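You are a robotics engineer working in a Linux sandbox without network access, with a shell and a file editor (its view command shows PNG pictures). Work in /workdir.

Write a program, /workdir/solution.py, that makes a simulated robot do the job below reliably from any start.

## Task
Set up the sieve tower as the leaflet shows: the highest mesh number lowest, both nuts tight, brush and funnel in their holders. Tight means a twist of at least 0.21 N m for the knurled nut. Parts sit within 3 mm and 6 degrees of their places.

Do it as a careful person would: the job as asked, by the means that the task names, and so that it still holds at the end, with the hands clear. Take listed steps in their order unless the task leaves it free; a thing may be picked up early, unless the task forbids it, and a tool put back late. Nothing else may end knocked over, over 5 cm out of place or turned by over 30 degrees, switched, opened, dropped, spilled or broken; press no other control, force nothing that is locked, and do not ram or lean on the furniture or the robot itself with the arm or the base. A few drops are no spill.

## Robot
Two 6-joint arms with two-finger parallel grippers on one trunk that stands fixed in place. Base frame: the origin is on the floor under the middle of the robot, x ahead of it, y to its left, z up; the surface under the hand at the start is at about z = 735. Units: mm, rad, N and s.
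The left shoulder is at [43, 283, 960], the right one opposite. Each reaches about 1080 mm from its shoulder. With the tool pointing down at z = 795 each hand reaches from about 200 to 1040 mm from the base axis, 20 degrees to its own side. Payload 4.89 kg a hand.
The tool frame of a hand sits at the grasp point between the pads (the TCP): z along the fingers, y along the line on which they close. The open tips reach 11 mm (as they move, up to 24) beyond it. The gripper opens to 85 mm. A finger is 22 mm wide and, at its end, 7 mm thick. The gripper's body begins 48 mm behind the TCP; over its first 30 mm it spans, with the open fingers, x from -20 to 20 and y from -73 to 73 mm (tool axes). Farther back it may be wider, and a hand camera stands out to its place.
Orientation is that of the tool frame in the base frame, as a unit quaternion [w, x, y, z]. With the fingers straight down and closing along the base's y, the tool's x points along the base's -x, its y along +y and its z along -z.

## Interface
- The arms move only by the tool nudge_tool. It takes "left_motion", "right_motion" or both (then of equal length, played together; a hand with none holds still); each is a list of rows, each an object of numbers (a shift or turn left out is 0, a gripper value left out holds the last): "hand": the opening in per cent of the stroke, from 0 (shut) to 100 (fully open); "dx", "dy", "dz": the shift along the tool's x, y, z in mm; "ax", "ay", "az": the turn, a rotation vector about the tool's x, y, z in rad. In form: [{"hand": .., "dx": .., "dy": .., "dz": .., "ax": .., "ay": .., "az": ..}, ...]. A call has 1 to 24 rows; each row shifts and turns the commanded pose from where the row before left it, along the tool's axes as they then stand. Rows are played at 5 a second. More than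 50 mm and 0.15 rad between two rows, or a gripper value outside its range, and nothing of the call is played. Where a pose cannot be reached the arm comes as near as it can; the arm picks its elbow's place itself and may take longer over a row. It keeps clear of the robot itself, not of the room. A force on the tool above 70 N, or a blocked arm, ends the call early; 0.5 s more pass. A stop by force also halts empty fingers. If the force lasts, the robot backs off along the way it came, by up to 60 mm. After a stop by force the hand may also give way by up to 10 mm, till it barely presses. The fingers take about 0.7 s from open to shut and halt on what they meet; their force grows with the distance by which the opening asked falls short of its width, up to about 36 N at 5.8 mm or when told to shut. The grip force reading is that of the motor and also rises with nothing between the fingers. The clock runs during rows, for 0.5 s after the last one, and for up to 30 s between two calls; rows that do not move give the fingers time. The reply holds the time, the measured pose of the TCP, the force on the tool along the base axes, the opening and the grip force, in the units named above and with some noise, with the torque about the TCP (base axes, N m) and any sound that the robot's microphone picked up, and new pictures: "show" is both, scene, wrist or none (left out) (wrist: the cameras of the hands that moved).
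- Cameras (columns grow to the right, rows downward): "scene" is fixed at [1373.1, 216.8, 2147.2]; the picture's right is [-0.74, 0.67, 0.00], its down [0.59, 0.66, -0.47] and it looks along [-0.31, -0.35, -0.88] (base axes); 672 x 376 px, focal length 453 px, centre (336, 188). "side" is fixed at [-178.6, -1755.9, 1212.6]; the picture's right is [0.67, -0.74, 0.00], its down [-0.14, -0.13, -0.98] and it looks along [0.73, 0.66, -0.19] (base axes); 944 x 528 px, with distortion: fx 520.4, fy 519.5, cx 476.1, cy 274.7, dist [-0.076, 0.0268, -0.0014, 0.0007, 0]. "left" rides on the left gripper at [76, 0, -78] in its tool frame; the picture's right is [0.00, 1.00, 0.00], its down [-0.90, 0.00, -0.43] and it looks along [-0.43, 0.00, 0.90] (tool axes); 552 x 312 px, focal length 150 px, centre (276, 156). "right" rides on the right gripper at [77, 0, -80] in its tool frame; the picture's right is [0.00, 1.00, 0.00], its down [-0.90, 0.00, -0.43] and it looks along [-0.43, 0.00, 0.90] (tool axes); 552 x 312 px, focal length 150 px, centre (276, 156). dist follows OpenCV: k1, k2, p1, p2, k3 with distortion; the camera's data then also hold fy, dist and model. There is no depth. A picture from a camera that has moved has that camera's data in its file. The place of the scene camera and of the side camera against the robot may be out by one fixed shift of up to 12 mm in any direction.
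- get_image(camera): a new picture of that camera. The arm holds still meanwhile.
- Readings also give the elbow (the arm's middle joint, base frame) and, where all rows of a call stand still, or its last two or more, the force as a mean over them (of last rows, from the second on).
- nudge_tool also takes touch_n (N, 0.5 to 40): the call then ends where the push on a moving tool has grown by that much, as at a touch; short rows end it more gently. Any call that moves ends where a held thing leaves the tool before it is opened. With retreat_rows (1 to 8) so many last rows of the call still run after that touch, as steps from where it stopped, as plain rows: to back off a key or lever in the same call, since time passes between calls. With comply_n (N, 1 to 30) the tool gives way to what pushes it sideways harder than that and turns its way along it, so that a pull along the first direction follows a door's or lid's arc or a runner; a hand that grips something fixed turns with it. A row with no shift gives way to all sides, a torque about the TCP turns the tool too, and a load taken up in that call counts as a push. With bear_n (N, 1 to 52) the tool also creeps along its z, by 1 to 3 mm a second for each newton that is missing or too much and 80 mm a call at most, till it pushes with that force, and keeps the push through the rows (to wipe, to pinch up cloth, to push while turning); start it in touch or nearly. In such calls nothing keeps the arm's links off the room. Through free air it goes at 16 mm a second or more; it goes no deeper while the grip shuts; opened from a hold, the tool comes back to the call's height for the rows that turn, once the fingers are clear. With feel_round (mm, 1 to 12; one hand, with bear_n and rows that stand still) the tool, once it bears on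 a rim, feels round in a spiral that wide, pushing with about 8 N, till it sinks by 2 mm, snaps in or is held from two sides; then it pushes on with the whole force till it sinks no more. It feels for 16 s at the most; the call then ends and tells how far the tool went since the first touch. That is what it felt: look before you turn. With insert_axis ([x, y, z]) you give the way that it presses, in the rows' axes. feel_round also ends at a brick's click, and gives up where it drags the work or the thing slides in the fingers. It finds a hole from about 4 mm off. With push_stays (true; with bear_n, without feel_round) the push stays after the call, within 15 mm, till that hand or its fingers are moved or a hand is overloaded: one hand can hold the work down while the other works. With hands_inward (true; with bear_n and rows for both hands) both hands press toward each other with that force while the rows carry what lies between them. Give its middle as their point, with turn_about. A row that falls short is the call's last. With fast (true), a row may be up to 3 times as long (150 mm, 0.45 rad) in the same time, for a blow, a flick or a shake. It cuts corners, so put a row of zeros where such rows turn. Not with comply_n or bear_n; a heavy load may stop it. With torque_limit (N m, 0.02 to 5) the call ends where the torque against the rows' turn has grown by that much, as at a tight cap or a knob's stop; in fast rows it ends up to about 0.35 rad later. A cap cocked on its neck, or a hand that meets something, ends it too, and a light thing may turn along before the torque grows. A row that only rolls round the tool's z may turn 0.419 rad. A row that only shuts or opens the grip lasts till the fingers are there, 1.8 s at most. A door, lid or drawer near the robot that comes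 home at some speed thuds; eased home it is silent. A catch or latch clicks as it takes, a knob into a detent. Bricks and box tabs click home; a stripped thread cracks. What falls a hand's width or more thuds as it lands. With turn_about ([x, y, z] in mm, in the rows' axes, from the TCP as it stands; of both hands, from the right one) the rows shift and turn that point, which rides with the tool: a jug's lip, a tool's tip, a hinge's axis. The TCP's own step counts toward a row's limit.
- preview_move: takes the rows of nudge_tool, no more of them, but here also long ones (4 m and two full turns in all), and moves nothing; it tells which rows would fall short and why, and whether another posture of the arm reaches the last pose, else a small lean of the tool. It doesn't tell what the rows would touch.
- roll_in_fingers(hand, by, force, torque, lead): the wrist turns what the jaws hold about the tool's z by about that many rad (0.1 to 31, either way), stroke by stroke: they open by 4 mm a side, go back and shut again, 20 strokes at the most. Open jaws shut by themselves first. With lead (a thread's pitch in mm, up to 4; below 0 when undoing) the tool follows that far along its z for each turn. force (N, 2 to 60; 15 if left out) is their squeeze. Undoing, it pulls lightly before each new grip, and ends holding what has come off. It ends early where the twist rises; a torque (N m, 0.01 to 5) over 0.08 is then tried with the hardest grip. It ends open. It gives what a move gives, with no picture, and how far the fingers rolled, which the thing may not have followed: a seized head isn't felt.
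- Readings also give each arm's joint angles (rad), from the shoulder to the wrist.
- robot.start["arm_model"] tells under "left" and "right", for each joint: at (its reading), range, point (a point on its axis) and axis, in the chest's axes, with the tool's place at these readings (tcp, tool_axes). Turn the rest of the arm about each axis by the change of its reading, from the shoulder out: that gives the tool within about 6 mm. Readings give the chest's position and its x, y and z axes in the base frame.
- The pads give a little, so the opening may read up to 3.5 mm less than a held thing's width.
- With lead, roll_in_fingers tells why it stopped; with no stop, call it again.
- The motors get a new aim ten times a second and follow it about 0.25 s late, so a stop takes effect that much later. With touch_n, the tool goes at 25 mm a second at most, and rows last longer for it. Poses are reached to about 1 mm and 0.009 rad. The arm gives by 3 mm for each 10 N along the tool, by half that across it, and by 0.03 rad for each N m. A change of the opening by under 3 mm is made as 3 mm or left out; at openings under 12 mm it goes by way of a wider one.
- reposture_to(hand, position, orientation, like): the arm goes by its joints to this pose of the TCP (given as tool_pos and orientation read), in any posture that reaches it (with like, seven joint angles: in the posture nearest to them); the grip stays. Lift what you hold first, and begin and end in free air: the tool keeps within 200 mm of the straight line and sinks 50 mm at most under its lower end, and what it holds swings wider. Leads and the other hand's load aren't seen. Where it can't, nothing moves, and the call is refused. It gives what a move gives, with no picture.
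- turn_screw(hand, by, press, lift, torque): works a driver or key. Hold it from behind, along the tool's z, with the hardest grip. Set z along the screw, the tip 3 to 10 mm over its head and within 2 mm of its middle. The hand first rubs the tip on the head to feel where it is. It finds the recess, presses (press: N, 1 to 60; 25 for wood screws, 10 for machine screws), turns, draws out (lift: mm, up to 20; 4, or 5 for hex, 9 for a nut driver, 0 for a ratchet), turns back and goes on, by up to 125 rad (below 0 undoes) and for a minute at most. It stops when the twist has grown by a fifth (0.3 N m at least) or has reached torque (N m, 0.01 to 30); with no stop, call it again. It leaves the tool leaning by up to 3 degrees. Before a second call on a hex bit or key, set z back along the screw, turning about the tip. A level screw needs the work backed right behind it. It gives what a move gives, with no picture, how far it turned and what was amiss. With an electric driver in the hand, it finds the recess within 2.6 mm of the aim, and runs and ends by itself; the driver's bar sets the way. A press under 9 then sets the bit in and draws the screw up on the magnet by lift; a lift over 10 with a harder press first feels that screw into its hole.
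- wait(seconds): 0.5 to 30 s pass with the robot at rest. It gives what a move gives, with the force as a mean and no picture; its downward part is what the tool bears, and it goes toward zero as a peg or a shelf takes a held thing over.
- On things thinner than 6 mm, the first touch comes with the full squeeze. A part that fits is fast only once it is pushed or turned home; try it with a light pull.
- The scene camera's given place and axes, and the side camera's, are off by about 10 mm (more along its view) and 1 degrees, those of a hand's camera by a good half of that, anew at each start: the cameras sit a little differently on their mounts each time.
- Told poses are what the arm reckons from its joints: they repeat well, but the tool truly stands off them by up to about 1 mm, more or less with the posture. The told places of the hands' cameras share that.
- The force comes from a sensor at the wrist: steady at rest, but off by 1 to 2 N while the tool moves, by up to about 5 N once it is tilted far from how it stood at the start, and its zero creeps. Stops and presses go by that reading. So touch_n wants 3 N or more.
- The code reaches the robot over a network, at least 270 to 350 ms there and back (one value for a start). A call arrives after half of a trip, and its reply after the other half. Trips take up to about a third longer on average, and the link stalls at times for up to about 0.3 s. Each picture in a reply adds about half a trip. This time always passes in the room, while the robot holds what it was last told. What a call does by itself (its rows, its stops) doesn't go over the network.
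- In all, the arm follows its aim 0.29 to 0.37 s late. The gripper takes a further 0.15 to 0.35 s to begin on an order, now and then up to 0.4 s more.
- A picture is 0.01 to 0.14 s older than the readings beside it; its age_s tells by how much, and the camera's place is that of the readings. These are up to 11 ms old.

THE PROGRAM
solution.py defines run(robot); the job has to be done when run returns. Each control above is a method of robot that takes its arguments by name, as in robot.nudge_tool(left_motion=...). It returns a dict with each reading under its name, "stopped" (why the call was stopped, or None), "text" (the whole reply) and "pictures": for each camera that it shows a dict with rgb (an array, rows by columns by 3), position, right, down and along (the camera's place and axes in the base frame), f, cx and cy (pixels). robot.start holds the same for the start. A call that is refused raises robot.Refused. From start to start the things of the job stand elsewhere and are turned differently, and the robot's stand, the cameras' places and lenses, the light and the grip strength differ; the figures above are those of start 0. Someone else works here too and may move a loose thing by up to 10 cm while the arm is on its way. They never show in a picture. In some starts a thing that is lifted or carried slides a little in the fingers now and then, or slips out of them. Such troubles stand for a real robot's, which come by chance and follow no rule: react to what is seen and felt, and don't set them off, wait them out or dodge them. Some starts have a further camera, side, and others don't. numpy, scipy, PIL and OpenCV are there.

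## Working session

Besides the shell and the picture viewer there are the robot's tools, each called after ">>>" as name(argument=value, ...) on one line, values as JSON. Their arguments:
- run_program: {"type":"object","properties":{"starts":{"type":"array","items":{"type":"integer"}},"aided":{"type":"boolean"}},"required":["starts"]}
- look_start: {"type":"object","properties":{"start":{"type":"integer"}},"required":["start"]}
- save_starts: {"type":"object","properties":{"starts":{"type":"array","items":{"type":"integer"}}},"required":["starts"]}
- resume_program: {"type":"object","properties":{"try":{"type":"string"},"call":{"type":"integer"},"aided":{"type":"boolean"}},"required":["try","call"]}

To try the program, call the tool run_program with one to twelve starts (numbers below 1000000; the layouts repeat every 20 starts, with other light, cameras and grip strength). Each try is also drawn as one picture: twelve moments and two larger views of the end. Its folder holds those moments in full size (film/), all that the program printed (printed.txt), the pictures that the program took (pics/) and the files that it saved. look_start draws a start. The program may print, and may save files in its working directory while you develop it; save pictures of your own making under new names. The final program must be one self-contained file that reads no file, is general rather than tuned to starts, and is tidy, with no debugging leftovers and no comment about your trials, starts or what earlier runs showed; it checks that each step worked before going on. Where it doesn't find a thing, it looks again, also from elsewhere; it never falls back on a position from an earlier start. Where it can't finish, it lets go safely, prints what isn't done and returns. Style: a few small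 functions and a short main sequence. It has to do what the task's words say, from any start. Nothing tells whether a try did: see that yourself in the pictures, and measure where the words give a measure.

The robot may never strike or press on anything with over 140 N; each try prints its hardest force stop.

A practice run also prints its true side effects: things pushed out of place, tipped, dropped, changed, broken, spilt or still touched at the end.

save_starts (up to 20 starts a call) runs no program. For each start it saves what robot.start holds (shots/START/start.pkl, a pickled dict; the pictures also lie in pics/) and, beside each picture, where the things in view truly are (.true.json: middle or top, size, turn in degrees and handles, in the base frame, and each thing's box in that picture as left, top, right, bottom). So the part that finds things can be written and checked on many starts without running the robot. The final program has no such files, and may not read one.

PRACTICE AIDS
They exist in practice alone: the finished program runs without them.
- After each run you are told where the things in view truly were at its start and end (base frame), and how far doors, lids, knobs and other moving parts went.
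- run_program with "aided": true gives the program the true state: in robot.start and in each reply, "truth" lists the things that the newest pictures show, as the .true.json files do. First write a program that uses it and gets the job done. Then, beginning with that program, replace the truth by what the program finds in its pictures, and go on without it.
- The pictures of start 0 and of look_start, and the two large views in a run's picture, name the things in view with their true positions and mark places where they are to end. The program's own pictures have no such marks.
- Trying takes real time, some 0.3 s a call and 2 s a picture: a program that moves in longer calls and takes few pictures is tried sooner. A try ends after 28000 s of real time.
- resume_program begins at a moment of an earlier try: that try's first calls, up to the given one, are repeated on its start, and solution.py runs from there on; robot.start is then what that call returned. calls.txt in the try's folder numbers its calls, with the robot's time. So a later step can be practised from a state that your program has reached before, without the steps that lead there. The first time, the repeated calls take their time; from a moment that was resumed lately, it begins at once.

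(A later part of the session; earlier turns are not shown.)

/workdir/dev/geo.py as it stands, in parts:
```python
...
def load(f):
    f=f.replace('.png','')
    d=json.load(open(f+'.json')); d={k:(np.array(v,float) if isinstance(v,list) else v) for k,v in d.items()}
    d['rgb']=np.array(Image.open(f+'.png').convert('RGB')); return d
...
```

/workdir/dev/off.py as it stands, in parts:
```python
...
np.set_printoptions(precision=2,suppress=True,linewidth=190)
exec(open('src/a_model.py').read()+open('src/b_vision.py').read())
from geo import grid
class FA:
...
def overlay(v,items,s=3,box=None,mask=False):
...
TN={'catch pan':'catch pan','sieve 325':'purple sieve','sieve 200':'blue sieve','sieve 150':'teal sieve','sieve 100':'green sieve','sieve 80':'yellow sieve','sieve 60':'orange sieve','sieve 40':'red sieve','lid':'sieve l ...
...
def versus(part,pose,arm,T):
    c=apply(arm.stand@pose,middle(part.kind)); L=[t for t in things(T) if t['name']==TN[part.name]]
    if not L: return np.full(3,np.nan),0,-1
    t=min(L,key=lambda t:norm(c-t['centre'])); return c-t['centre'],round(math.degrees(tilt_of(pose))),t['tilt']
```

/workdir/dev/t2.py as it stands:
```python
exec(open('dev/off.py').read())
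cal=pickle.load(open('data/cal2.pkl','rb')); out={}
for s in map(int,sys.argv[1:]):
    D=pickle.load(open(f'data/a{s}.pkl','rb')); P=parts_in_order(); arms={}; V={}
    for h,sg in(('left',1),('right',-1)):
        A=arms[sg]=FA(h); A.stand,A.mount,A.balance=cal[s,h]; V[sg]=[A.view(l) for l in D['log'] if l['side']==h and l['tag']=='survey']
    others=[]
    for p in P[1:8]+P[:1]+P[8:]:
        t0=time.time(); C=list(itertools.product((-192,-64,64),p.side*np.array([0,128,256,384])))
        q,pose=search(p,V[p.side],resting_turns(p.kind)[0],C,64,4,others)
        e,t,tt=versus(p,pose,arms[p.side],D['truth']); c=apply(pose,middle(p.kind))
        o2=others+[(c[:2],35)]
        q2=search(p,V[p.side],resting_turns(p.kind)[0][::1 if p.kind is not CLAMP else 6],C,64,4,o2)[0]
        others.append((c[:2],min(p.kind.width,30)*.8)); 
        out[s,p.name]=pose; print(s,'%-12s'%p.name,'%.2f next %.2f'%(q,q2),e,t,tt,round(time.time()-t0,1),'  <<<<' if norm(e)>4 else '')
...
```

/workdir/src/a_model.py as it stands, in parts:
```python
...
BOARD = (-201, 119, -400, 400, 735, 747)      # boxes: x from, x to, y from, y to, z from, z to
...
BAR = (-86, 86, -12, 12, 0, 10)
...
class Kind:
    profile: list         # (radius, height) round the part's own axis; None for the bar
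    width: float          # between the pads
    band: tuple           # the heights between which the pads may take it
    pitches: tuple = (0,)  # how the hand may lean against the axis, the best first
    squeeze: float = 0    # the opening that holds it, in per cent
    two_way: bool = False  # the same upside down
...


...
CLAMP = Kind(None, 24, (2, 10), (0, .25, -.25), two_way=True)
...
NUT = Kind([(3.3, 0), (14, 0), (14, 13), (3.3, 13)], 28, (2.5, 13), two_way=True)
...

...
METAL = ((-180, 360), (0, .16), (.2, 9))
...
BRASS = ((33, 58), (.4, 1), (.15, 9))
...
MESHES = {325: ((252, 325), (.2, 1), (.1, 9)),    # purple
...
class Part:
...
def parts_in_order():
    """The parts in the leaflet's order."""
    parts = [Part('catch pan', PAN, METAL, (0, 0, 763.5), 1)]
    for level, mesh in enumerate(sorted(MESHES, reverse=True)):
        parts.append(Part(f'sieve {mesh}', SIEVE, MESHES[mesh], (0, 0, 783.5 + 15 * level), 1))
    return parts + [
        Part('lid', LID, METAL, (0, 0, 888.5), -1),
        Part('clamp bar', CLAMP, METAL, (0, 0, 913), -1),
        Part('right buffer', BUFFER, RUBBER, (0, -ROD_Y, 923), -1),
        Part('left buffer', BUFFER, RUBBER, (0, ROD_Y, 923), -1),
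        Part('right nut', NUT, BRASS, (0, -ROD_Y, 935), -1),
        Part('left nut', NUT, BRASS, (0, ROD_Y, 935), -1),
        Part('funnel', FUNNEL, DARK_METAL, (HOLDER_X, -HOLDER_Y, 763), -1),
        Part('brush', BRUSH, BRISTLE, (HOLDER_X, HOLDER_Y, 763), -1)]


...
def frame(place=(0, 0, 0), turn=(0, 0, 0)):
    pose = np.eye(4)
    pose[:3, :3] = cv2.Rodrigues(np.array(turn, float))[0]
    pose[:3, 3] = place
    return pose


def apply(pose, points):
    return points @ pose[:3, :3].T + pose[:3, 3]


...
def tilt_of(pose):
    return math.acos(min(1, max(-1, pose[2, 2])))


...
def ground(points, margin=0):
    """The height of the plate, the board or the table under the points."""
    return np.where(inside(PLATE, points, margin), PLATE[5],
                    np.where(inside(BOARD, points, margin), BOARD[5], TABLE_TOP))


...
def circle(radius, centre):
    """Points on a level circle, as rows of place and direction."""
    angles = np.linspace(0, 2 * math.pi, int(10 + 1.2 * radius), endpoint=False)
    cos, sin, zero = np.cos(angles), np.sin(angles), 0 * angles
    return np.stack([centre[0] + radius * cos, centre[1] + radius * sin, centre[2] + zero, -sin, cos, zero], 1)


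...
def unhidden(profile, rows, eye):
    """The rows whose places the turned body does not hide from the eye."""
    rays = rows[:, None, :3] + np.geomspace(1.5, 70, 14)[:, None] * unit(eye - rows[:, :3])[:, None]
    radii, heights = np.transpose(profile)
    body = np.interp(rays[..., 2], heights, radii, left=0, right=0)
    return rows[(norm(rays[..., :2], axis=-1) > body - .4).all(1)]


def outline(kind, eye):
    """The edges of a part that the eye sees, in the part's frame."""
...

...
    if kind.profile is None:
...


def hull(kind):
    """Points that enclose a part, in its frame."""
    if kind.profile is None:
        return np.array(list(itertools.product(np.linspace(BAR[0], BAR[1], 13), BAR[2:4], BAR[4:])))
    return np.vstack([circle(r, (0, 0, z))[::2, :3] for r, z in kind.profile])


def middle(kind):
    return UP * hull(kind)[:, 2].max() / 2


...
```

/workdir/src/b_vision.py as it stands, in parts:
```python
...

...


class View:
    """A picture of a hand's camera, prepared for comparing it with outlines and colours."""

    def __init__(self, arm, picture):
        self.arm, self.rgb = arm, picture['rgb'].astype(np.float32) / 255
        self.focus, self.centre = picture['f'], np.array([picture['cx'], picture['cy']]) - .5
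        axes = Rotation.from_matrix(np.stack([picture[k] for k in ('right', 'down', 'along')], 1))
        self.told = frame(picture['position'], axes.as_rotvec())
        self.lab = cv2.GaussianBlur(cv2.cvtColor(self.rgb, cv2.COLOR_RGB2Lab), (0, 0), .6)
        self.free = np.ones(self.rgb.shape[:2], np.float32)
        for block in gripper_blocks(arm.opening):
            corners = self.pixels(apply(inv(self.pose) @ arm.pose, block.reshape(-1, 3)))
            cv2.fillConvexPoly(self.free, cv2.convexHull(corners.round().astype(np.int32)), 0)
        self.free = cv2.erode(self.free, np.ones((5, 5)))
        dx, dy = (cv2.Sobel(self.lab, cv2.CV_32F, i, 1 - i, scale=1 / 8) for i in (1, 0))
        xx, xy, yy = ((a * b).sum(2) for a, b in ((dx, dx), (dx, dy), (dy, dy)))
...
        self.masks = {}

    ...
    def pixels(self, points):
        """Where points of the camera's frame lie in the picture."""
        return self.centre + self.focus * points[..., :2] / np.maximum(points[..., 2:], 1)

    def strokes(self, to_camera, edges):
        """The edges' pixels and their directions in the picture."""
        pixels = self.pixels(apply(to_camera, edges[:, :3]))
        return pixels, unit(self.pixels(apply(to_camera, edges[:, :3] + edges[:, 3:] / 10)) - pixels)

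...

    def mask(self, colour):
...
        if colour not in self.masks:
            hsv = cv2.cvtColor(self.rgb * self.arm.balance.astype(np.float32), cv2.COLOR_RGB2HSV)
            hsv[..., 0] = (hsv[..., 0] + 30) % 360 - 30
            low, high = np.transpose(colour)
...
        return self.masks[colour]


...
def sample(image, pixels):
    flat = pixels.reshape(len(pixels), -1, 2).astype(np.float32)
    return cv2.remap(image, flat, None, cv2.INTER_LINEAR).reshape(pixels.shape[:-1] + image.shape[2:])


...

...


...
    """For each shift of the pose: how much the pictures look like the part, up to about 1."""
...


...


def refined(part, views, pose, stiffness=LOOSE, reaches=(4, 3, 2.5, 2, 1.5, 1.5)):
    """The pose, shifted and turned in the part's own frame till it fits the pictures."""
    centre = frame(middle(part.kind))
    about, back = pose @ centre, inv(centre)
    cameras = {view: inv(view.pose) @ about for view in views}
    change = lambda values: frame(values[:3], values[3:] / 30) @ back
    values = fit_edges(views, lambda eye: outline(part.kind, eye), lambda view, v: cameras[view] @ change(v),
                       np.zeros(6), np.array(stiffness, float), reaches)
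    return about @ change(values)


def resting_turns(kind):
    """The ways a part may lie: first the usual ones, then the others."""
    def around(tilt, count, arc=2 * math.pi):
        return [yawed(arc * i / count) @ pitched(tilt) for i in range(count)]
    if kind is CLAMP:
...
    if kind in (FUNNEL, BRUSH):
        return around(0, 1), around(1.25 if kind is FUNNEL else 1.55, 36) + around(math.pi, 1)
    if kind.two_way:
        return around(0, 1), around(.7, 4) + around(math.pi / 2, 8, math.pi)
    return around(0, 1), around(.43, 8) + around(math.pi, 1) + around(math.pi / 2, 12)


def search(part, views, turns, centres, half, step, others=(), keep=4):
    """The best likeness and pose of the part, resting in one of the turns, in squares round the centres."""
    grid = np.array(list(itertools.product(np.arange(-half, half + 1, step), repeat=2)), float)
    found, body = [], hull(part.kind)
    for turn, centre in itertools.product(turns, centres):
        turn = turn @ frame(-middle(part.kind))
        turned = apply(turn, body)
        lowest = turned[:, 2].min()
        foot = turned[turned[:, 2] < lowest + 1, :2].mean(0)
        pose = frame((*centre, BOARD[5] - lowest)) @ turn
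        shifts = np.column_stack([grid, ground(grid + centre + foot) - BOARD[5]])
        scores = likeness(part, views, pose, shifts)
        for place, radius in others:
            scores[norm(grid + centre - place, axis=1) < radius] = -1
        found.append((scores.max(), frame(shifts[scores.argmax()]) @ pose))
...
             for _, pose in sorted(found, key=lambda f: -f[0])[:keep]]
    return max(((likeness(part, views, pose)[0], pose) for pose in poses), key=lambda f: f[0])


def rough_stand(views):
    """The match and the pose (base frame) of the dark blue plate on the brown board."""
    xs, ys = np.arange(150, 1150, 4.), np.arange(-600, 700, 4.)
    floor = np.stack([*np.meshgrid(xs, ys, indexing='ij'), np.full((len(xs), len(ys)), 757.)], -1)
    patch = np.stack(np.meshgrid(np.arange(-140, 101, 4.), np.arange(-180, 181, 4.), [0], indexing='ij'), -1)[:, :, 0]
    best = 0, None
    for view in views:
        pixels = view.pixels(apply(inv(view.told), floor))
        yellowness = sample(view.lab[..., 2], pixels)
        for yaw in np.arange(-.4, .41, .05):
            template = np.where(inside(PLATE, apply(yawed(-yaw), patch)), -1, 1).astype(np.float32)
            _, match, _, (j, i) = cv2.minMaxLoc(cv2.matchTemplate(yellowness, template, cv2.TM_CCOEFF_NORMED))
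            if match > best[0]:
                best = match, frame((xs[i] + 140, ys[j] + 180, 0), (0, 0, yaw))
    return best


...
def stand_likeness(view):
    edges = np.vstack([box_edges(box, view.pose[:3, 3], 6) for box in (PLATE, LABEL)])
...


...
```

View /workdir/v/a.png

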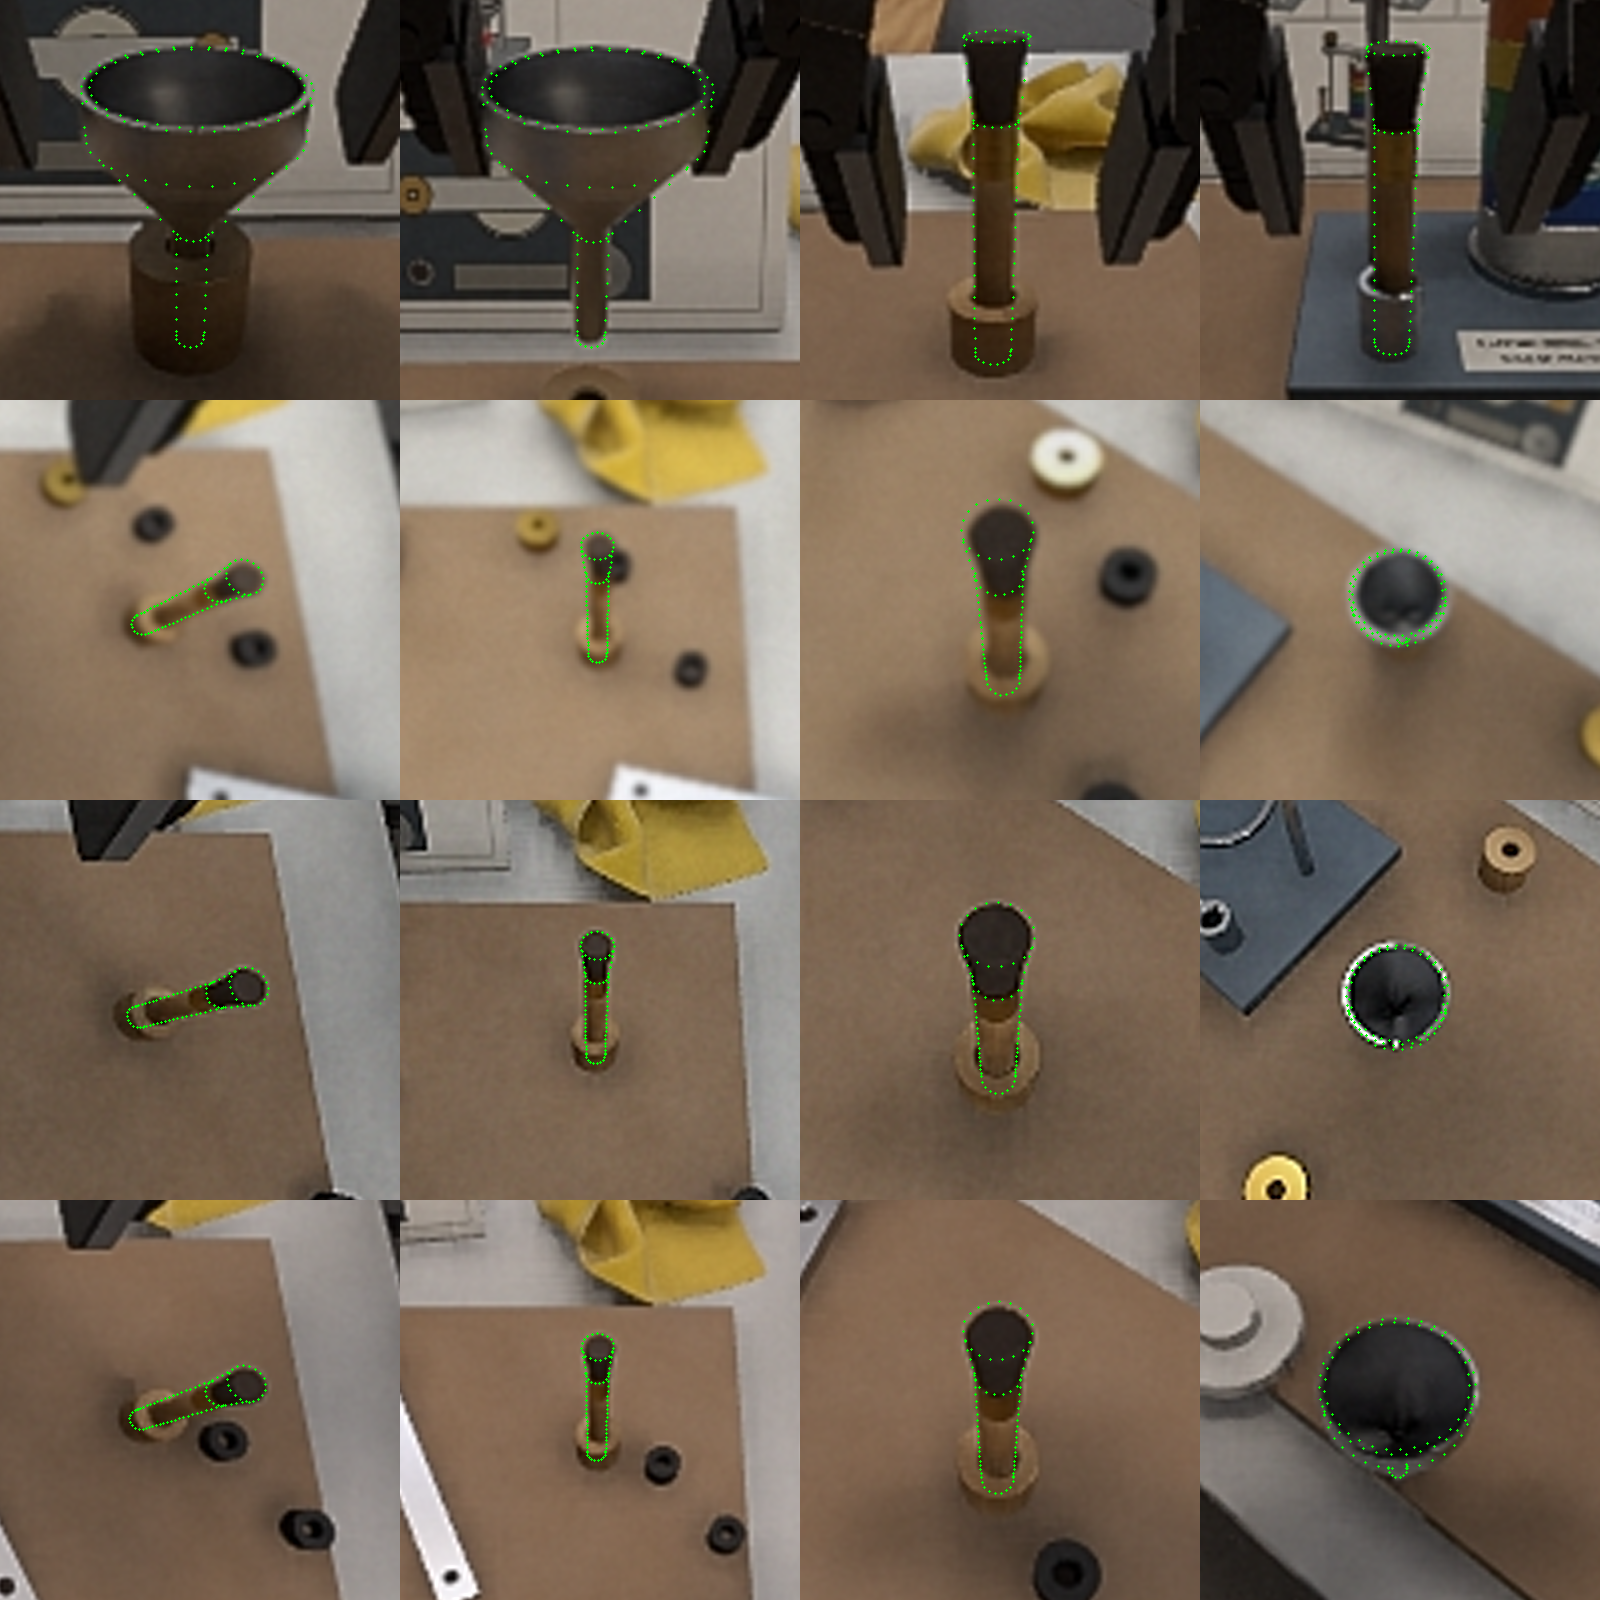

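```bash
cd /workdir; export OMP_NUM_THREADS=1
python - <<'EOF'
s=open('src/a_model.py').read()
s=s.replace("""    two_way: bool = False  # the same upside down
""","""    two_way: bool = False  # the same upside down
    tinted: float = 0     # the height from which it shows its own colour
""")
s=s.replace("FUNNEL = Kind([(3.5, 0), (3.5, 32), (21.5, 56), (21.5, 66), (20, 66)], 44, (44, 66), (-.5, -.7, -.9))","FUNNEL = Kind([(3.5, 0), (3.5, 32), (21.5, 56), (21.5, 66), (0, 66)], 44, (44, 66), (-.5, -.7, -.9), tinted=62)")
s=s.replace("BRUSH = Kind([(6, 0), (6, 76), (8, 96), (0, 96)], 12, (33, 70), (-.5, -.7, -.9))","BRUSH = Kind([(6, 0), (6, 76), (7.7, 95.5), (0, 95.5)], 12, (33, 70), (-.5, -.7, -.9), tinted=76)")
s=s.replace("BRISTLE = ((-180, 360), (0, 1), (0, .4))","BRISTLE = ((-30, 40), (0, .5), (0, .4))\nDARK_METAL = ((-180, 360), (0, .22), (0, .7))")
s=s.replace("Part('funnel', FUNNEL, METAL","Part('funnel', FUNNEL, DARK_METAL")
a=s.index('def skin'); b=s.index('def hull')
s=s[:a]+'''def skin(kind, eye):
    """Points on the coloured faces of a part that the eye sees, in the part's frame."""
    if kind.profile is None:
        return np.array([(x, y, BAR[5]) for x in np.linspace(-80, 80, 7) for y in (-7, 7)])
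    rows = np.vstack([circle((r0 + r1) / 2, (0, 0, (z0 + z1) / 2))[::2]
                      for (r0, z0), (r1, z1) in zip(kind.profile, kind.profile[1:]) if z0 >= kind.tinted])
    seen = unhidden(kind.profile, rows, eye)
    return (seen if len(seen) else rows)[:, :3]


'''+s[b:]
open('src/a_model.py','w').write(s)
s=open('src/b_vision.py').read()
s=s.replace("""        self.grain = np.dstack([yy - xx, -2 * xy]) * (self.free / (xx + yy + 4))[..., None]
""","""        self.grain = np.dstack([(yy - xx) / (xx + yy + 4), -2 * xy / (xx + yy + 4), np.ones_like(xx)])
        self.grain *= self.free[..., None]
""")
s=s.replace("""            self.masks[colour] = ((hsv >= low) & (hsv <= high)).all(2) * self.free
""","""            self.masks[colour] = np.dstack([((hsv >= low) & (hsv <= high)).all(2) * self.free, self.free])
""")
a=s.index('def edge_scores'); b=s.index('def refined')
s=s[:a]+'''def edge_scores(view, pose, edges, shifts=STILL):
    """For each shift of the pose: how well the picture's edges run along these, and how many are in sight."""
    x, y = view.strokes(inv(view.pose) @ pose, edges)[1].T
    grain = view.under(view.grain, apply(pose, edges[:, :3]), shifts)
    return np.stack([(grain[..., 0] * (x * x - y * y) + grain[..., 1] * 2 * x * y).mean(1), grain[..., 2].mean(1)])


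def likeness(part, views, pose, shifts=STILL):
    """For each shift of the pose: how much the pictures look like the part, up to about 1."""
    eyes = [(inv(pose) @ view.pose)[:3, 3] for view in views]
    coloured, seen = sum(view.under(view.mask(part.colour), apply(pose, skin(part.kind, eye)), shifts).mean(1).T
                         for view, eye in zip(views, eyes))
    enough = min(len(views), 2.5) * .6
    scores = np.minimum(.15 + 2 * coloured / np.maximum(seen, enough / 2), 1)
    worth = scores >= min(.5, scores.max())
    along, seen = sum(edge_scores(view, pose, outline(part.kind, eye), shifts[worth]) for view, eye in zip(views, eyes))
    scores[worth] *= along / np.maximum(seen, enough)
    return scores * worth


'''+s[b:]
s=s.replace('''    def mask(self, colour):
''','''    def under(self, image, points, shifts):
        """The image's values at the points, for each of their shifts."""
        points, shifts = apply(inv(self.pose), points), shifts @ self.pose[:3, :3]
        return sample(image, self.pixels(points.astype(np.float32) + shifts.astype(np.float32)[:, None]))

    def mask(self, colour):
        """For each pixel: whether it has the colour, and whether it is clear of the hand."""
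''')
s=s.replace("class View:","STILL = np.zeros((1, 3))\n\n\nclass View:")
s=s.replace("    return edge_scores(view, np.eye(4), edges, np.zeros((1, 3)))[0]","    along, seen = edge_scores(view, np.eye(4), edges)[:, 0]\n    return along / max(seen, .3)")
s=s.replace("def refined(part, views, pose, stiffness=(.02,) * 6,","LEVEL, LOOSE = (0, 0, 1e6, 1e6, 1e6, 0), (0, 0, .02, .02, .02, 0)\n\n\ndef refined(part, views, pose, stiffness=LOOSE,")
a=s.index('def search'); b=s.index('def rough_stand')
s=s[:a]+'''def search(part, views, turns, centres, half, step, others=(), keep=4):
    """The best likeness and pose of the part, resting in one of the turns, in squares round the centres."""
    grid = np.array(list(itertools.product(np.arange(-half, half + 1, step), repeat=2)), float)
    found, body = [], hull(part.kind)
    for turn, centre in itertools.product(turns, centres):
        turn = turn @ frame(-middle(part.kind))
        turned = apply(turn, body)
        lowest = turned[:, 2].min()
        foot = turned[turned[:, 2] < lowest + 1, :2].mean(0)
        pose = frame((*centre, BOARD[5] - lowest)) @ turn
        shifts = np.column_stack([grid, ground(grid + centre + foot) - BOARD[5]])
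        scores = likeness(part, views, pose, shifts)
        for place, radius in others:
            scores[norm(grid + centre - place, axis=1) < radius] = -1
        found.append((scores.max(), frame(shifts[scores.argmax()]) @ pose))
    poses = [refined(part, views, pose, LEVEL if abs(pose[2, 2]) > .999 else LOOSE)
             for _, pose in sorted(found, key=lambda f: -f[0])[:keep]]
    return max(((likeness(part, views, pose)[0], pose) for pose in poses), key=lambda f: f[0])


'''+s[b:]
s=s.replace("return around(0, 36, math.pi), around(.1, 72)","return around(0, 24, math.pi), around(.1, 48)")
open('src/b_vision.py','w').write(s)
s=open('dev/t2.py').read().replace("[::3]","").replace("[::1 if p.kind is not CLAMP else 3]","[::1 if p.kind is not CLAMP else 6]")
s=s.replace("print(s,'%-12s'","out[s,p.name]=pose; print(s,'%-12s'")+"pickle.dump(out,open(f'data/sv{sys.argv[1]}.pkl','wb'))\n"
open('dev/t2.py','w').write(s)
EOF
python dev/t2.py 0 7 11 > /tmp/a.txt & python dev/t2.py 13 14 16 > /tmp/b.txt; wait; cat /tmp/a.txt /tmp/b.txt | sort -k2,3 -s | cut -c1-90
```

```text
11 brush        0.47 next 0.17 [ 0.11 -1.81 -0.21] 0 0 0.5 
0 brush        0.56 next 0.17 [-0.24 -0.91 -0.4 ] 0 0 0.5 
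13 brush        0.57 next 0.21 [-0.31  0.01 -0.31] 0 0 0.7 
7 brush        0.60 next 0.15 [-0.79 -0.66 -0.3 ] 0 0 0.6 
14 brush        0.60 next 0.19 [-0.44 -0.19 -0.24] 0 0 0.4 
16 brush        0.63 next 0.22 [-0.23  0.54  0.24] 0 0 0.4 
0 catch pan    0.77 next 0.48 [-1.    1.73  0.47] 0 0 0.9 
7 catch pan    0.68 next 0.48 [ 0.07 -0.81  0.95] 0 0 1.2 
11 catch pan    0.72 next 0.39 [0.16 1.24 0.38] 0 0 1.2 
13 catch pan    0.78 next 0.19 [ 1.6  -0.68  0.91] 0 0 1.2 
14 catch pan    0.66 next 0.38 [-0.21  0.39  0.78] 0 0 1.0 
16 catch pan    0.77 next 0.48 [ 0.29 -0.34  0.66] 0 0 0.9 
0 clamp bar    0.93 next 0.50 [-0.05 -0.93 -0.15] 0 0 8.0 
7 clamp bar    0.92 next 0.41 [-0.28 -0.44 -0.05] 0 0 10.5 
11 clamp bar    0.86 next 0.40 [-0.42 -0.54  0.04] 0 0 8.0 
13 clamp bar    0.87 next 0.40 [ 0.36 -0.21 -0.06] 0 0 10.3 
14 clamp bar    0.94 next 0.48 [-0.22 -0.24  0.01] 0 0 7.4 
16 clamp bar    0.89 next 0.48 [0.42 0.53 0.49] 0 0 7.1 
13 funnel       0.39 next 0.19 [ 2.83 -2.11 -0.06] 0 0 0.8 
11 funnel       0.41 next 0.19 [ 3.13 -0.14  0.04] 0 0 0.6 
0 funnel       0.42 next 0.14 [ 2.51 -0.31 -0.15] 0 0 0.6 
14 funnel       0.61 next 0.17 [-0.16 -1.64  0.01] 0 0 0.5 
7 funnel       0.66 next 0.13 [-0.89  0.51 -0.05] 0 0 0.8 
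16 funnel       0.71 next 0.15 [0.64 1.89 0.49] 0 0 0.5 
0 left buffer  0.77 next 0.36 [-0.19 -0.77 -0.15] 0 0 0.4 
7 left buffer  0.70 next 0.23 [-0.32 -0.76 -0.05] 0 0 0.5 
11 left buffer  0.63 next 0.08 [-1.87 -0.14  0.04] 0 0 0.4 
13 left buffer  0.48 next 0.30 [ 0.73  0.49 -4.06] 0 90 0.4   <<<<
14 left buffer  0.67 next 0.23 [ 1.14 -0.69  0.01] 0 0 0.4 
16 left buffer  0.77 next 0.33 [0.15 0.48 0.49] 0 0 0.4 
0 left nut     0.71 next 0.07 [ 0.51 -1.21  0.35] 0 0 0.5 
7 left nut     0.43 next 0.11 [-4.51 -1.48 -6.55] 0 90 0.7   <<<<
11 left nut     0.57 next 0.06 [ 0.61 -0.79 -7.46] 0 43 0.5   <<<<
13 left nut     0.77 next 0.05 [ 0.07 -0.46  0.44] 0 0 0.5 
14 left nut     0.52 next 0.06 [-0.28 -0.11 -6.49] 0 37 0.4   <<<<
16 left nut     0.84 next 0.06 [0.01 0.16 0.99] 0 0 0.4 
16 lid          0.38 next 0.28 [-2.91  3.98 -9.01] 0 25 0.9   <<<<
14 lid          0.47 next 0.27 [-0.37  1.91 -7.49] 0 20 1.1   <<<<
7 lid          0.59 next 0.29 [-1.03  1.03  0.45] 0 0 1.3 
11 lid          0.72 next 0.32 [ 0.11 -0.31  0.54] 0 0 1.3 
13 lid          0.74 next 0.30 [0.73 0.43 0.44] 0 0 1.4 
0 lid          0.76 next 0.39 [-0.55 -0.39  0.35] 0 0 0.9 
0 right buffer 0.78 next 0.77 [-0.24 -0.74 -0.15] 0 0 0.4 
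7 right buffer 0.73 next 0.70 [-0.48 -1.14 -0.05] 0 0 0.6 
11 right buffer 0.69 next 0.63 [-0.13 -2.88  0.04] 0 0 0.4 
13 right buffer 0.73 next 0.48 [ 0.27 -0.06 -0.06] 0 0 0.5 
14 right buffer 0.76 next 0.67 [-0.63 -0.29  0.01] 0 0 0.4 
16 right buffer 0.79 next 0.77 [0.07 0.43 0.49] 0 0 0.4 
0 right nut    0.86 next 0.71 [-0.19 -1.2   0.35] 0 0 0.6 
7 right nut    0.86 next 0.43 [-0.7  -1.04  0.45] 0 0 0.7 
11 right nut    0.73 next 0.57 [ 1.45 -1.61  0.54] 0 0 0.5 
13 right nut    0.83 next 0.77 [ 0.06 -0.11  0.44] 0 0 0.6 
14 right nut    0.77 next 0.52 [ 0.33 -0.68  0.51] 0 0 0.5 
16 right nut    0.86 next 0.84 [-0.11  0.67  0.99] 0 0 0.5 
0 sieve 100    0.78 next 0.13 [ 0.68  1.3  -0.03] 0 0 1.4 
7 sieve 100    0.78 next 0.12 [ 0.91 -0.19  0.45] 0 0 1.3 
11 sieve 100    0.85 next 0.12 [-1.    0.84 -0.12] 0 0 1.3 
13 sieve 100    0.80 next 0.12 [ 2.32 -0.13  0.41] 0 0 1.3 
14 sieve 100    0.78 next 0.12 [ 1.36 -0.07  0.28] 0 0 0.9 
16 sieve 100    0.82 next 0.13 [-0.26  0.42  0.16] 0 0 0.9 
0 sieve 150    0.85 next 0.13 [-1.17 -0.14 -0.03] 0 0 1.5 
7 sieve 150    0.79 next 0.12 [0.34 0.16 0.45] 0 0 1.3 
11 sieve 150    0.84 next 0.12 [-1.22  0.57 -0.12] 0 0 1.3 
13 sieve 150    0.82 next 0.12 [ 1.35 -1.06  0.41] 0 0 1.4 
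14 sieve 150    0.80 next 0.12 [ 0.28 -0.33  0.28] 0 0 1.2 
16 sieve 150    0.85 next 0.13 [ 0.14 -0.27  0.16] 0 0 0.9 
0 sieve 200    0.83 next 0.42 [-0.03  2.08 -0.03] 0 0 1.2 
7 sieve 200    0.80 next 0.52 [0.25 0.59 0.45] 0 0 1.1 
11 sieve 200    0.87 next 0.43 [-0.1   1.06 -0.12] 0 0 1.1 
13 sieve 200    0.86 next 0.49 [ 0.43 -1.36  0.41] 0 0 1.1 
14 sieve 200    0.78 next 0.37 [1.71 1.47 0.28] 0 0 1.1 
16 sieve 200    0.86 next 0.45 [0.92 1.33 0.16] 0 0 0.8 
0 sieve 325    0.81 next 0.25 [-0.39  1.16 -0.03] 0 0 1.2 
7 sieve 325    0.83 next 0.16 [ 1.05 -0.34  0.45] 0 0 1.3 
11 sieve 325    0.84 next 0.22 [-1.04  1.42 -0.12] 0 0 1.2 
13 sieve 325    0.83 next 0.17 [2.46 0.15 0.41] 0 0 1.3 
14 sieve 325    0.82 next 0.19 [1.45 0.11 0.28] 0 0 1.2 
16 sieve 325    0.87 next 0.13 [0.77 0.21 0.16] 0 0 0.9 
0 sieve 40     0.85 next 0.09 [-1.46  0.35 -0.03] 0 0 0.9 
7 sieve 40     0.79 next 0.10 [ 1.29 -0.4   0.45] 0 0 1.3 
11 sieve 40     0.68 next 0.08 [-1.44  6.9  -0.12] 0 0 1.3   <<<<
13 sieve 40     0.82 next 0.08 [1.97 0.46 0.41] 0 0 1.3 
14 sieve 40     0.82 next 0.08 [0.37 0.33 0.28] 0 0 0.9 
16 sieve 40     0.82 next 0.12 [ 0.91 -0.03  0.16] 0 0 0.8 
0 sieve 60     0.80 next 0.09 [-1.88  1.78 -0.03] 0 0 1.2 
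7 sieve 60     0.77 next 0.08 [-1.2  -0.73  0.45] 0 0 1.1 
11 sieve 60     0.79 next 0.13 [-0.82  1.29 -0.12] 0 0 1.2 
13 sieve 60     0.79 next 0.19 [ 1.67 -0.38  0.41] 0 0 1.2 
14 sieve 60     0.74 next 0.20 [2.12 3.69 0.28] 0 0 0.9   <<<<
16 sieve 60     0.80 next 0.12 [-0.36 -0.11  0.16] 0 0 0.9 
0 sieve 80     0.85 next 0.13 [-2.06  3.25 -0.03] 0 0 1.5 
7 sieve 80     0.82 next 0.12 [-0.21 -0.23  0.45] 0 0 1.3 
11 sieve 80     0.83 next 0.12 [ 0.82  0.58 -0.12] 0 0 1.3 
13 sieve 80     0.72 next 0.12 [ 1.77  0.61 -9.59] 0 26 1.6   <<<<
14 sieve 80     0.83 next 0.12 [-0.17  0.12  0.28] 0 0 1.0 
16 sieve 80     0.86 next 0.12 [-0.12 -0.11  0.16] 0 0 0.9 
```

```bash
cd /workdir; export OMP_NUM_THREADS=1; sed -i 's/(21.5, 66), (0, 66)\]/(21.5, 66), (20, 66), (0, 66)]/' src/a_model.py
cat >> src/b_vision.py <<'EOF'

def examine(part, views, centre, others=()):
    """The best likeness and pose near the centre. An unusual pose has to fit clearly better."""
    usual, unusual = (search(part, views, turns, [centre], 16, 2, others) for turns in resting_turns(part.kind))
    leaning = tilt_of(unusual[1]) > (.05 if part.kind is CLAMP else .2)
    return unusual if leaning and unusual[0] > usual[0] + .03 else usual

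EOF
cat > dev/t4.py <<'EOF'
exec(open('dev/off.py').read())
cal=pickle.load(open('data/cal2.pkl','rb')); sv={**pickle.load(open('data/sv0.pkl','rb')),**pickle.load(open('data/sv13.pkl','rb'))}; ims=[]
for s in map(int,sys.argv[1:]):
    D=pickle.load(open(f'data/a{s}.pkl','rb'))
    for p in parts_in_order():
        h='left' if p.side>0 else 'right'; A=FA(h); A.stand,A.mount,A.balance=cal[s,h]; c=apply(sv[s,p.name],middle(p.kind))
        V=[A.view(l) for l in D['log'] if l['side']==h and l['tag']==TN[p.name] and norm(l['p'][:2]-apply(A.stand,c)[:2])<35]
        if not V: continue
        t0=time.time(); R=[search(p,V,turns,[c[:2]],16,2) for turns in resting_turns(p.kind)]
        es=[versus(p,r[1],A,D['truth']) for r in R]; odd=es[0][2] not in(0,180); e=es[odd]
        bad=(R[1][0]>R[0][0]+.03 and es[1][1]>11)!=odd or norm(e[0])>2.5 or (odd and abs(e[1]-e[2])>6)
        print(s,'%-12s'%p.name,int(V[0].pose[2,3]),'%.2f %.2f'%(R[0][0],R[1][0]),es[0][0],es[1][0],es[1][1],es[0][2],round(time.time()-t0,1),'  <<<<' if bad else '')
        if bad or odd: ims+=[overlay(v,[(p.kind,R[int(R[1][0]>R[0][0])][1])],4,60) for v in V]
pickle.dump(ims,open(f'/tmp/i{sys.argv[1]}.pkl','wb'))
EOF
cat > dev/ims.py <<'EOF'
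import sys,pickle; sys.path.insert(0,'dev')
from geo import grid
grid(sum([pickle.load(open(f,'rb')) for f in sys.argv[2:]],[])[:48],int(sys.argv[1]),'v/a.png')
EOF
python dev/t4.py 0 7 11 > /tmp/a.txt & python dev/t4.py 13 14 16 > /tmp/b.txt; wait; cat /tmp/a.txt /tmp/b.txt | sort -k2,3 -s | cut -c1-120; python dev/ims.py 6 /tmp/i0.pkl /tmp/i13.pkl
```

```text
14 brush        946 0.60 0.10 [-0.29 -0.53 -0.24] [  9.43  13.18 -40.23] 88 0 0.3 
13 brush        949 0.61 0.23 [-0.07 -0.47 -0.31] [-14.14   6.17 -41.78] 89 0 0.3 
16 brush        951 0.63 0.08 [-0.26  0.48  0.24] [  5.68 -12.21 -39.1 ] 90 0 0.3 
0 brush        953 0.67 0.17 [-0.32 -1.18 -0.4 ] [ -8.08  13.67 -42.21] 90 0 0.3 
11 brush        953 0.65 0.13 [ 0.4  -0.95 -0.21] [ 11.13   9.62 -34.42] 91 0 0.3 
7 brush        957 0.65 0.16 [-0.58 -0.69 -0.3 ] [ -8.58  -4.24 -44.53] 88 0 0.3 
0 catch pan    969 0.81 0.82 [-1.02  0.24  0.47] [-1.04 -0.08  0.47] 180 0 0.3 
7 catch pan    949 0.83 0.80 [-0.07 -1.12  0.95] [ 0.38 -1.14  0.95] 180 0 0.3 
11 catch pan    960 0.86 0.84 [-0.91  0.16  0.38] [-0.38  0.38  0.38] 180 0 0.3 
13 catch pan    961 0.85 0.84 [ 1.27 -0.9   0.91] [ 1.45 -0.97  0.91] 180 0 0.3 
14 catch pan    1065 0.72 0.80 [-0.06  1.03  0.78] [ 0.6  -1.6   0.78] 180 0 0.3   <<<<
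16 catch pan    967 0.88 0.88 [ 0.02 -0.52  0.66] [ 0.19 -0.46  0.66] 180 0 0.3 
0 clamp bar    952 0.89 0.95 [ 0.5  -0.71 -0.15] [-0.13 -0.69  1.02] 8 0 0.5 
7 clamp bar    957 0.93 0.93 [-1.   -0.5  -0.05] [-1.02 -0.31 -0.27] 1 0 0.5 
11 clamp bar    953 0.90 0.88 [ 0.02 -0.68  0.04] [ 0.31 -1.31  1.3 ] 15 0 0.6 
13 clamp bar    950 0.91 0.88 [-0.09 -0.25 -0.06] [-0.3  -1.02  3.93] 13 0 0.5 
14 clamp bar    946 0.91 0.68 [-0.42 -0.05  0.01] [0.6  1.37 5.3 ] 6 0 0.4 
16 clamp bar    951 0.84 0.93 [0.27 1.03 0.49] [ 1.49  0.9  -0.51] 10 0 0.6 
14 funnel       1056 0.78 0.23 [-1.17 -0.39  0.01] [  2.46   0.35 -25.69] 73 0 0.4 
13 funnel       1059 0.81 0.28 [-0.99  1.66 -0.06] [  3.74 -18.73 -19.57] 72 0 0.4 
16 funnel       1059 0.83 0.20 [0.21 0.58 0.49] [ 10.29 -13.04   0.49] 180 0 0.4 
0 funnel       1062 0.81 0.31 [-1.25 -0.96 -0.15] [ 11.61 -10.97  -0.15] 180 0 0.4 
11 funnel       1062 0.82 0.43 [-1.2   0.24  0.04] [17.23  7.77  0.04] 180 0 0.3 
7 funnel       957 0.73 0.15 [-0.96 -1.26 -0.05] [  3.95   3.04 -18.02] 72 0 0.4 
0 left buffer  953 0.84 0.80 [-0.48 -1.11 -0.15] [ 1.21 -0.91 -2.22] 19 0 0.2 
7 left buffer  958 0.80 0.76 [-0.77 -0.48 -0.05] [ 0.76 -0.49 -1.32] 20 0 0.2 
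11 left buffer  953 0.77 0.75 [-0.01 -0.57  0.04] [ 1.79 -0.54 -3.26] 22 0 0.2 
13 left buffer  950 0.54 0.53 [ 1.68  0.15 -4.06] [-0.33  0.28 -0.96] 78 90 0.2   <<<<
14 left buffer  947 0.80 0.74 [-0.41 -0.37  0.01] [ 1.15 -0.15 -1.54] 25 0 0.2 
16 left buffer  951 0.84 0.78 [-0.15  0.47  0.49] [ 1.47  0.57 -1.14] 17 0 0.2 
0 left nut     953 0.90 0.88 [-0.45 -0.72  0.35] [ 2.94 -1.4   0.37] 31 0 0.2 
7 left nut     957 0.46 0.56 [ 0.25  0.21 -6.55] [-0.36 -0.19  0.5 ] 89 90 0.2 
11 left nut     952 0.63 0.75 [-1.1  -0.31 -7.46] [ 1.81 -0.16 -4.95] 42 43 0.2   <<<<
13 left nut     950 0.91 0.89 [-0.08  0.17  0.44] [ 3.02 -0.09  1.13] 31 0 0.2 
14 left nut     948 0.61 0.72 [-1.95 -0.48 -6.49] [-0.34 -0.34 -1.34] 35 37 0.2 
16 left nut     951 0.91 0.83 [0.19 0.27 0.99] [2.83 0.35 4.19] 35 0 0.2 
13 lid          1059 0.70 0.77 [ 0.71 -0.13  0.44] [-0.32 -0.21  0.44] 180 0 0.3   <<<<
14 lid          947 0.52 0.72 [ 1.88 -0.38 -7.49] [ 0.23 -0.66  0.25] 19 20 0.3 
16 lid          950 0.49 0.75 [ 2.33  0.14 -9.01] [-0.05  0.4   0.12] 24 25 0.4 
0 lid          953 0.73 0.71 [ 0.45 -1.19  0.35] [ 0.37 -0.96 -2.01] 12 0 0.4 
11 lid          954 0.72 0.70 [ 0.38 -0.76  0.54] [-1.68 -0.78  0.54] 180 0 0.3 
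7 lid          957 0.71 0.71 [-0.36 -1.04  0.45] [-0.17 -1.24 -0.98] 6 0 0.4 
0 right buffer 952 0.83 0.80 [-0.33 -1.23 -0.15] [ 1.35 -0.98 -1.99] 21 0 0.2 
7 right buffer 957 0.81 0.74 [-0.57 -0.69 -0.05] [ 0.27 -0.13 -0.19] 22 0 0.2 
11 right buffer 953 0.78 0.74 [-0.24 -0.67  0.04] [ 1.69 -0.62 -3.34] 22 0 0.2 
13 right buffer 949 0.77 0.59 [ 0.16 -0.1  -0.06] [-0.95 -1.07  1.82] 31 0 0.2 
14 right buffer 947 0.79 0.75 [-0.42 -0.2   0.01] [ 1.04 -0.2  -1.2 ] 22 0 0.2 
16 right buffer 951 0.84 0.79 [-0.13  0.6   0.49] [ 1.37  0.64 -0.09] 19 0 0.2 
0 right nut    953 0.92 0.90 [-0.26 -0.57  0.35] [ 3.   -0.78  1.  ] 31 0 0.2 
7 right nut    959 0.92 0.87 [-0.75 -0.42  0.45] [ 2.26 -0.48  2.99] 34 0 0.2 
11 right nut    953 0.87 0.84 [-0.26 -0.75  0.54] [ 3.2  -1.21  1.11] 33 0 0.2 
13 right nut    948 0.91 0.88 [ 0.12 -0.04  0.44] [ 3.5  -0.05  2.11] 35 0 0.2 
14 right nut    946 0.88 0.79 [-0.57 -0.27  0.51] [ 2.97 -0.64  1.59] 34 0 0.2 
16 right nut    950 0.85 0.73 [0.38 0.46 0.99] [3.26 0.38 2.95] 34 0 0.2 
0 sieve 60     1076 0.81 0.82 [-1.64  4.12 -0.03] [-1.79  1.84 -0.03] 180 0 0.3   <<<<
7 sieve 60     1060 0.78 0.81 [-0.45  0.69  0.45] [-0.74 -0.63  0.45] 180 0 0.3 
11 sieve 60     1070 0.77 0.81 [ 0.24  0.66 -0.12] [-1.4   1.65 -0.12] 180 0 0.3   <<<<
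13 sieve 60     1070 0.82 0.82 [1.77 1.12 0.41] [2.8  1.61 4.28] 27 0 0.3 
14 sieve 60     1063 0.80 0.80 [0.69 3.68 0.28] [0.11 2.   0.28] 180 0 0.3   <<<<
16 sieve 60     1079 0.84 0.86 [0.21 0.26 0.16] [ 0.22 -0.31  0.16] 180 0 0.3 
0 sieve 80     968 0.85 0.87 [ 0.57 -0.12 -0.03] [ 2.24 -0.59 -1.44] 25 0 0.3 
7 sieve 80     950 0.88 0.86 [-0.04 -1.39  0.45] [-0.09 -1.44  0.45] 180 0 0.3 
11 sieve 80     1039 0.89 0.90 [-1.42  0.59 -0.12] [-1.26  0.27 -0.12] 180 0 0.3 
13 sieve 80     961 0.81 0.89 [ 3.51  0.05 -9.59] [ 1.02 -0.64  0.02] 26 26 0.3 
14 sieve 80     953 0.84 0.86 [ 0.04 -0.71  0.28] [-0.16 -0.31  0.28] 180 0 0.3 
16 sieve 80     968 0.91 0.89 [-0.08 -0.49  0.16] [ 0.05 -0.33  0.16] 180 0 0.3 
```

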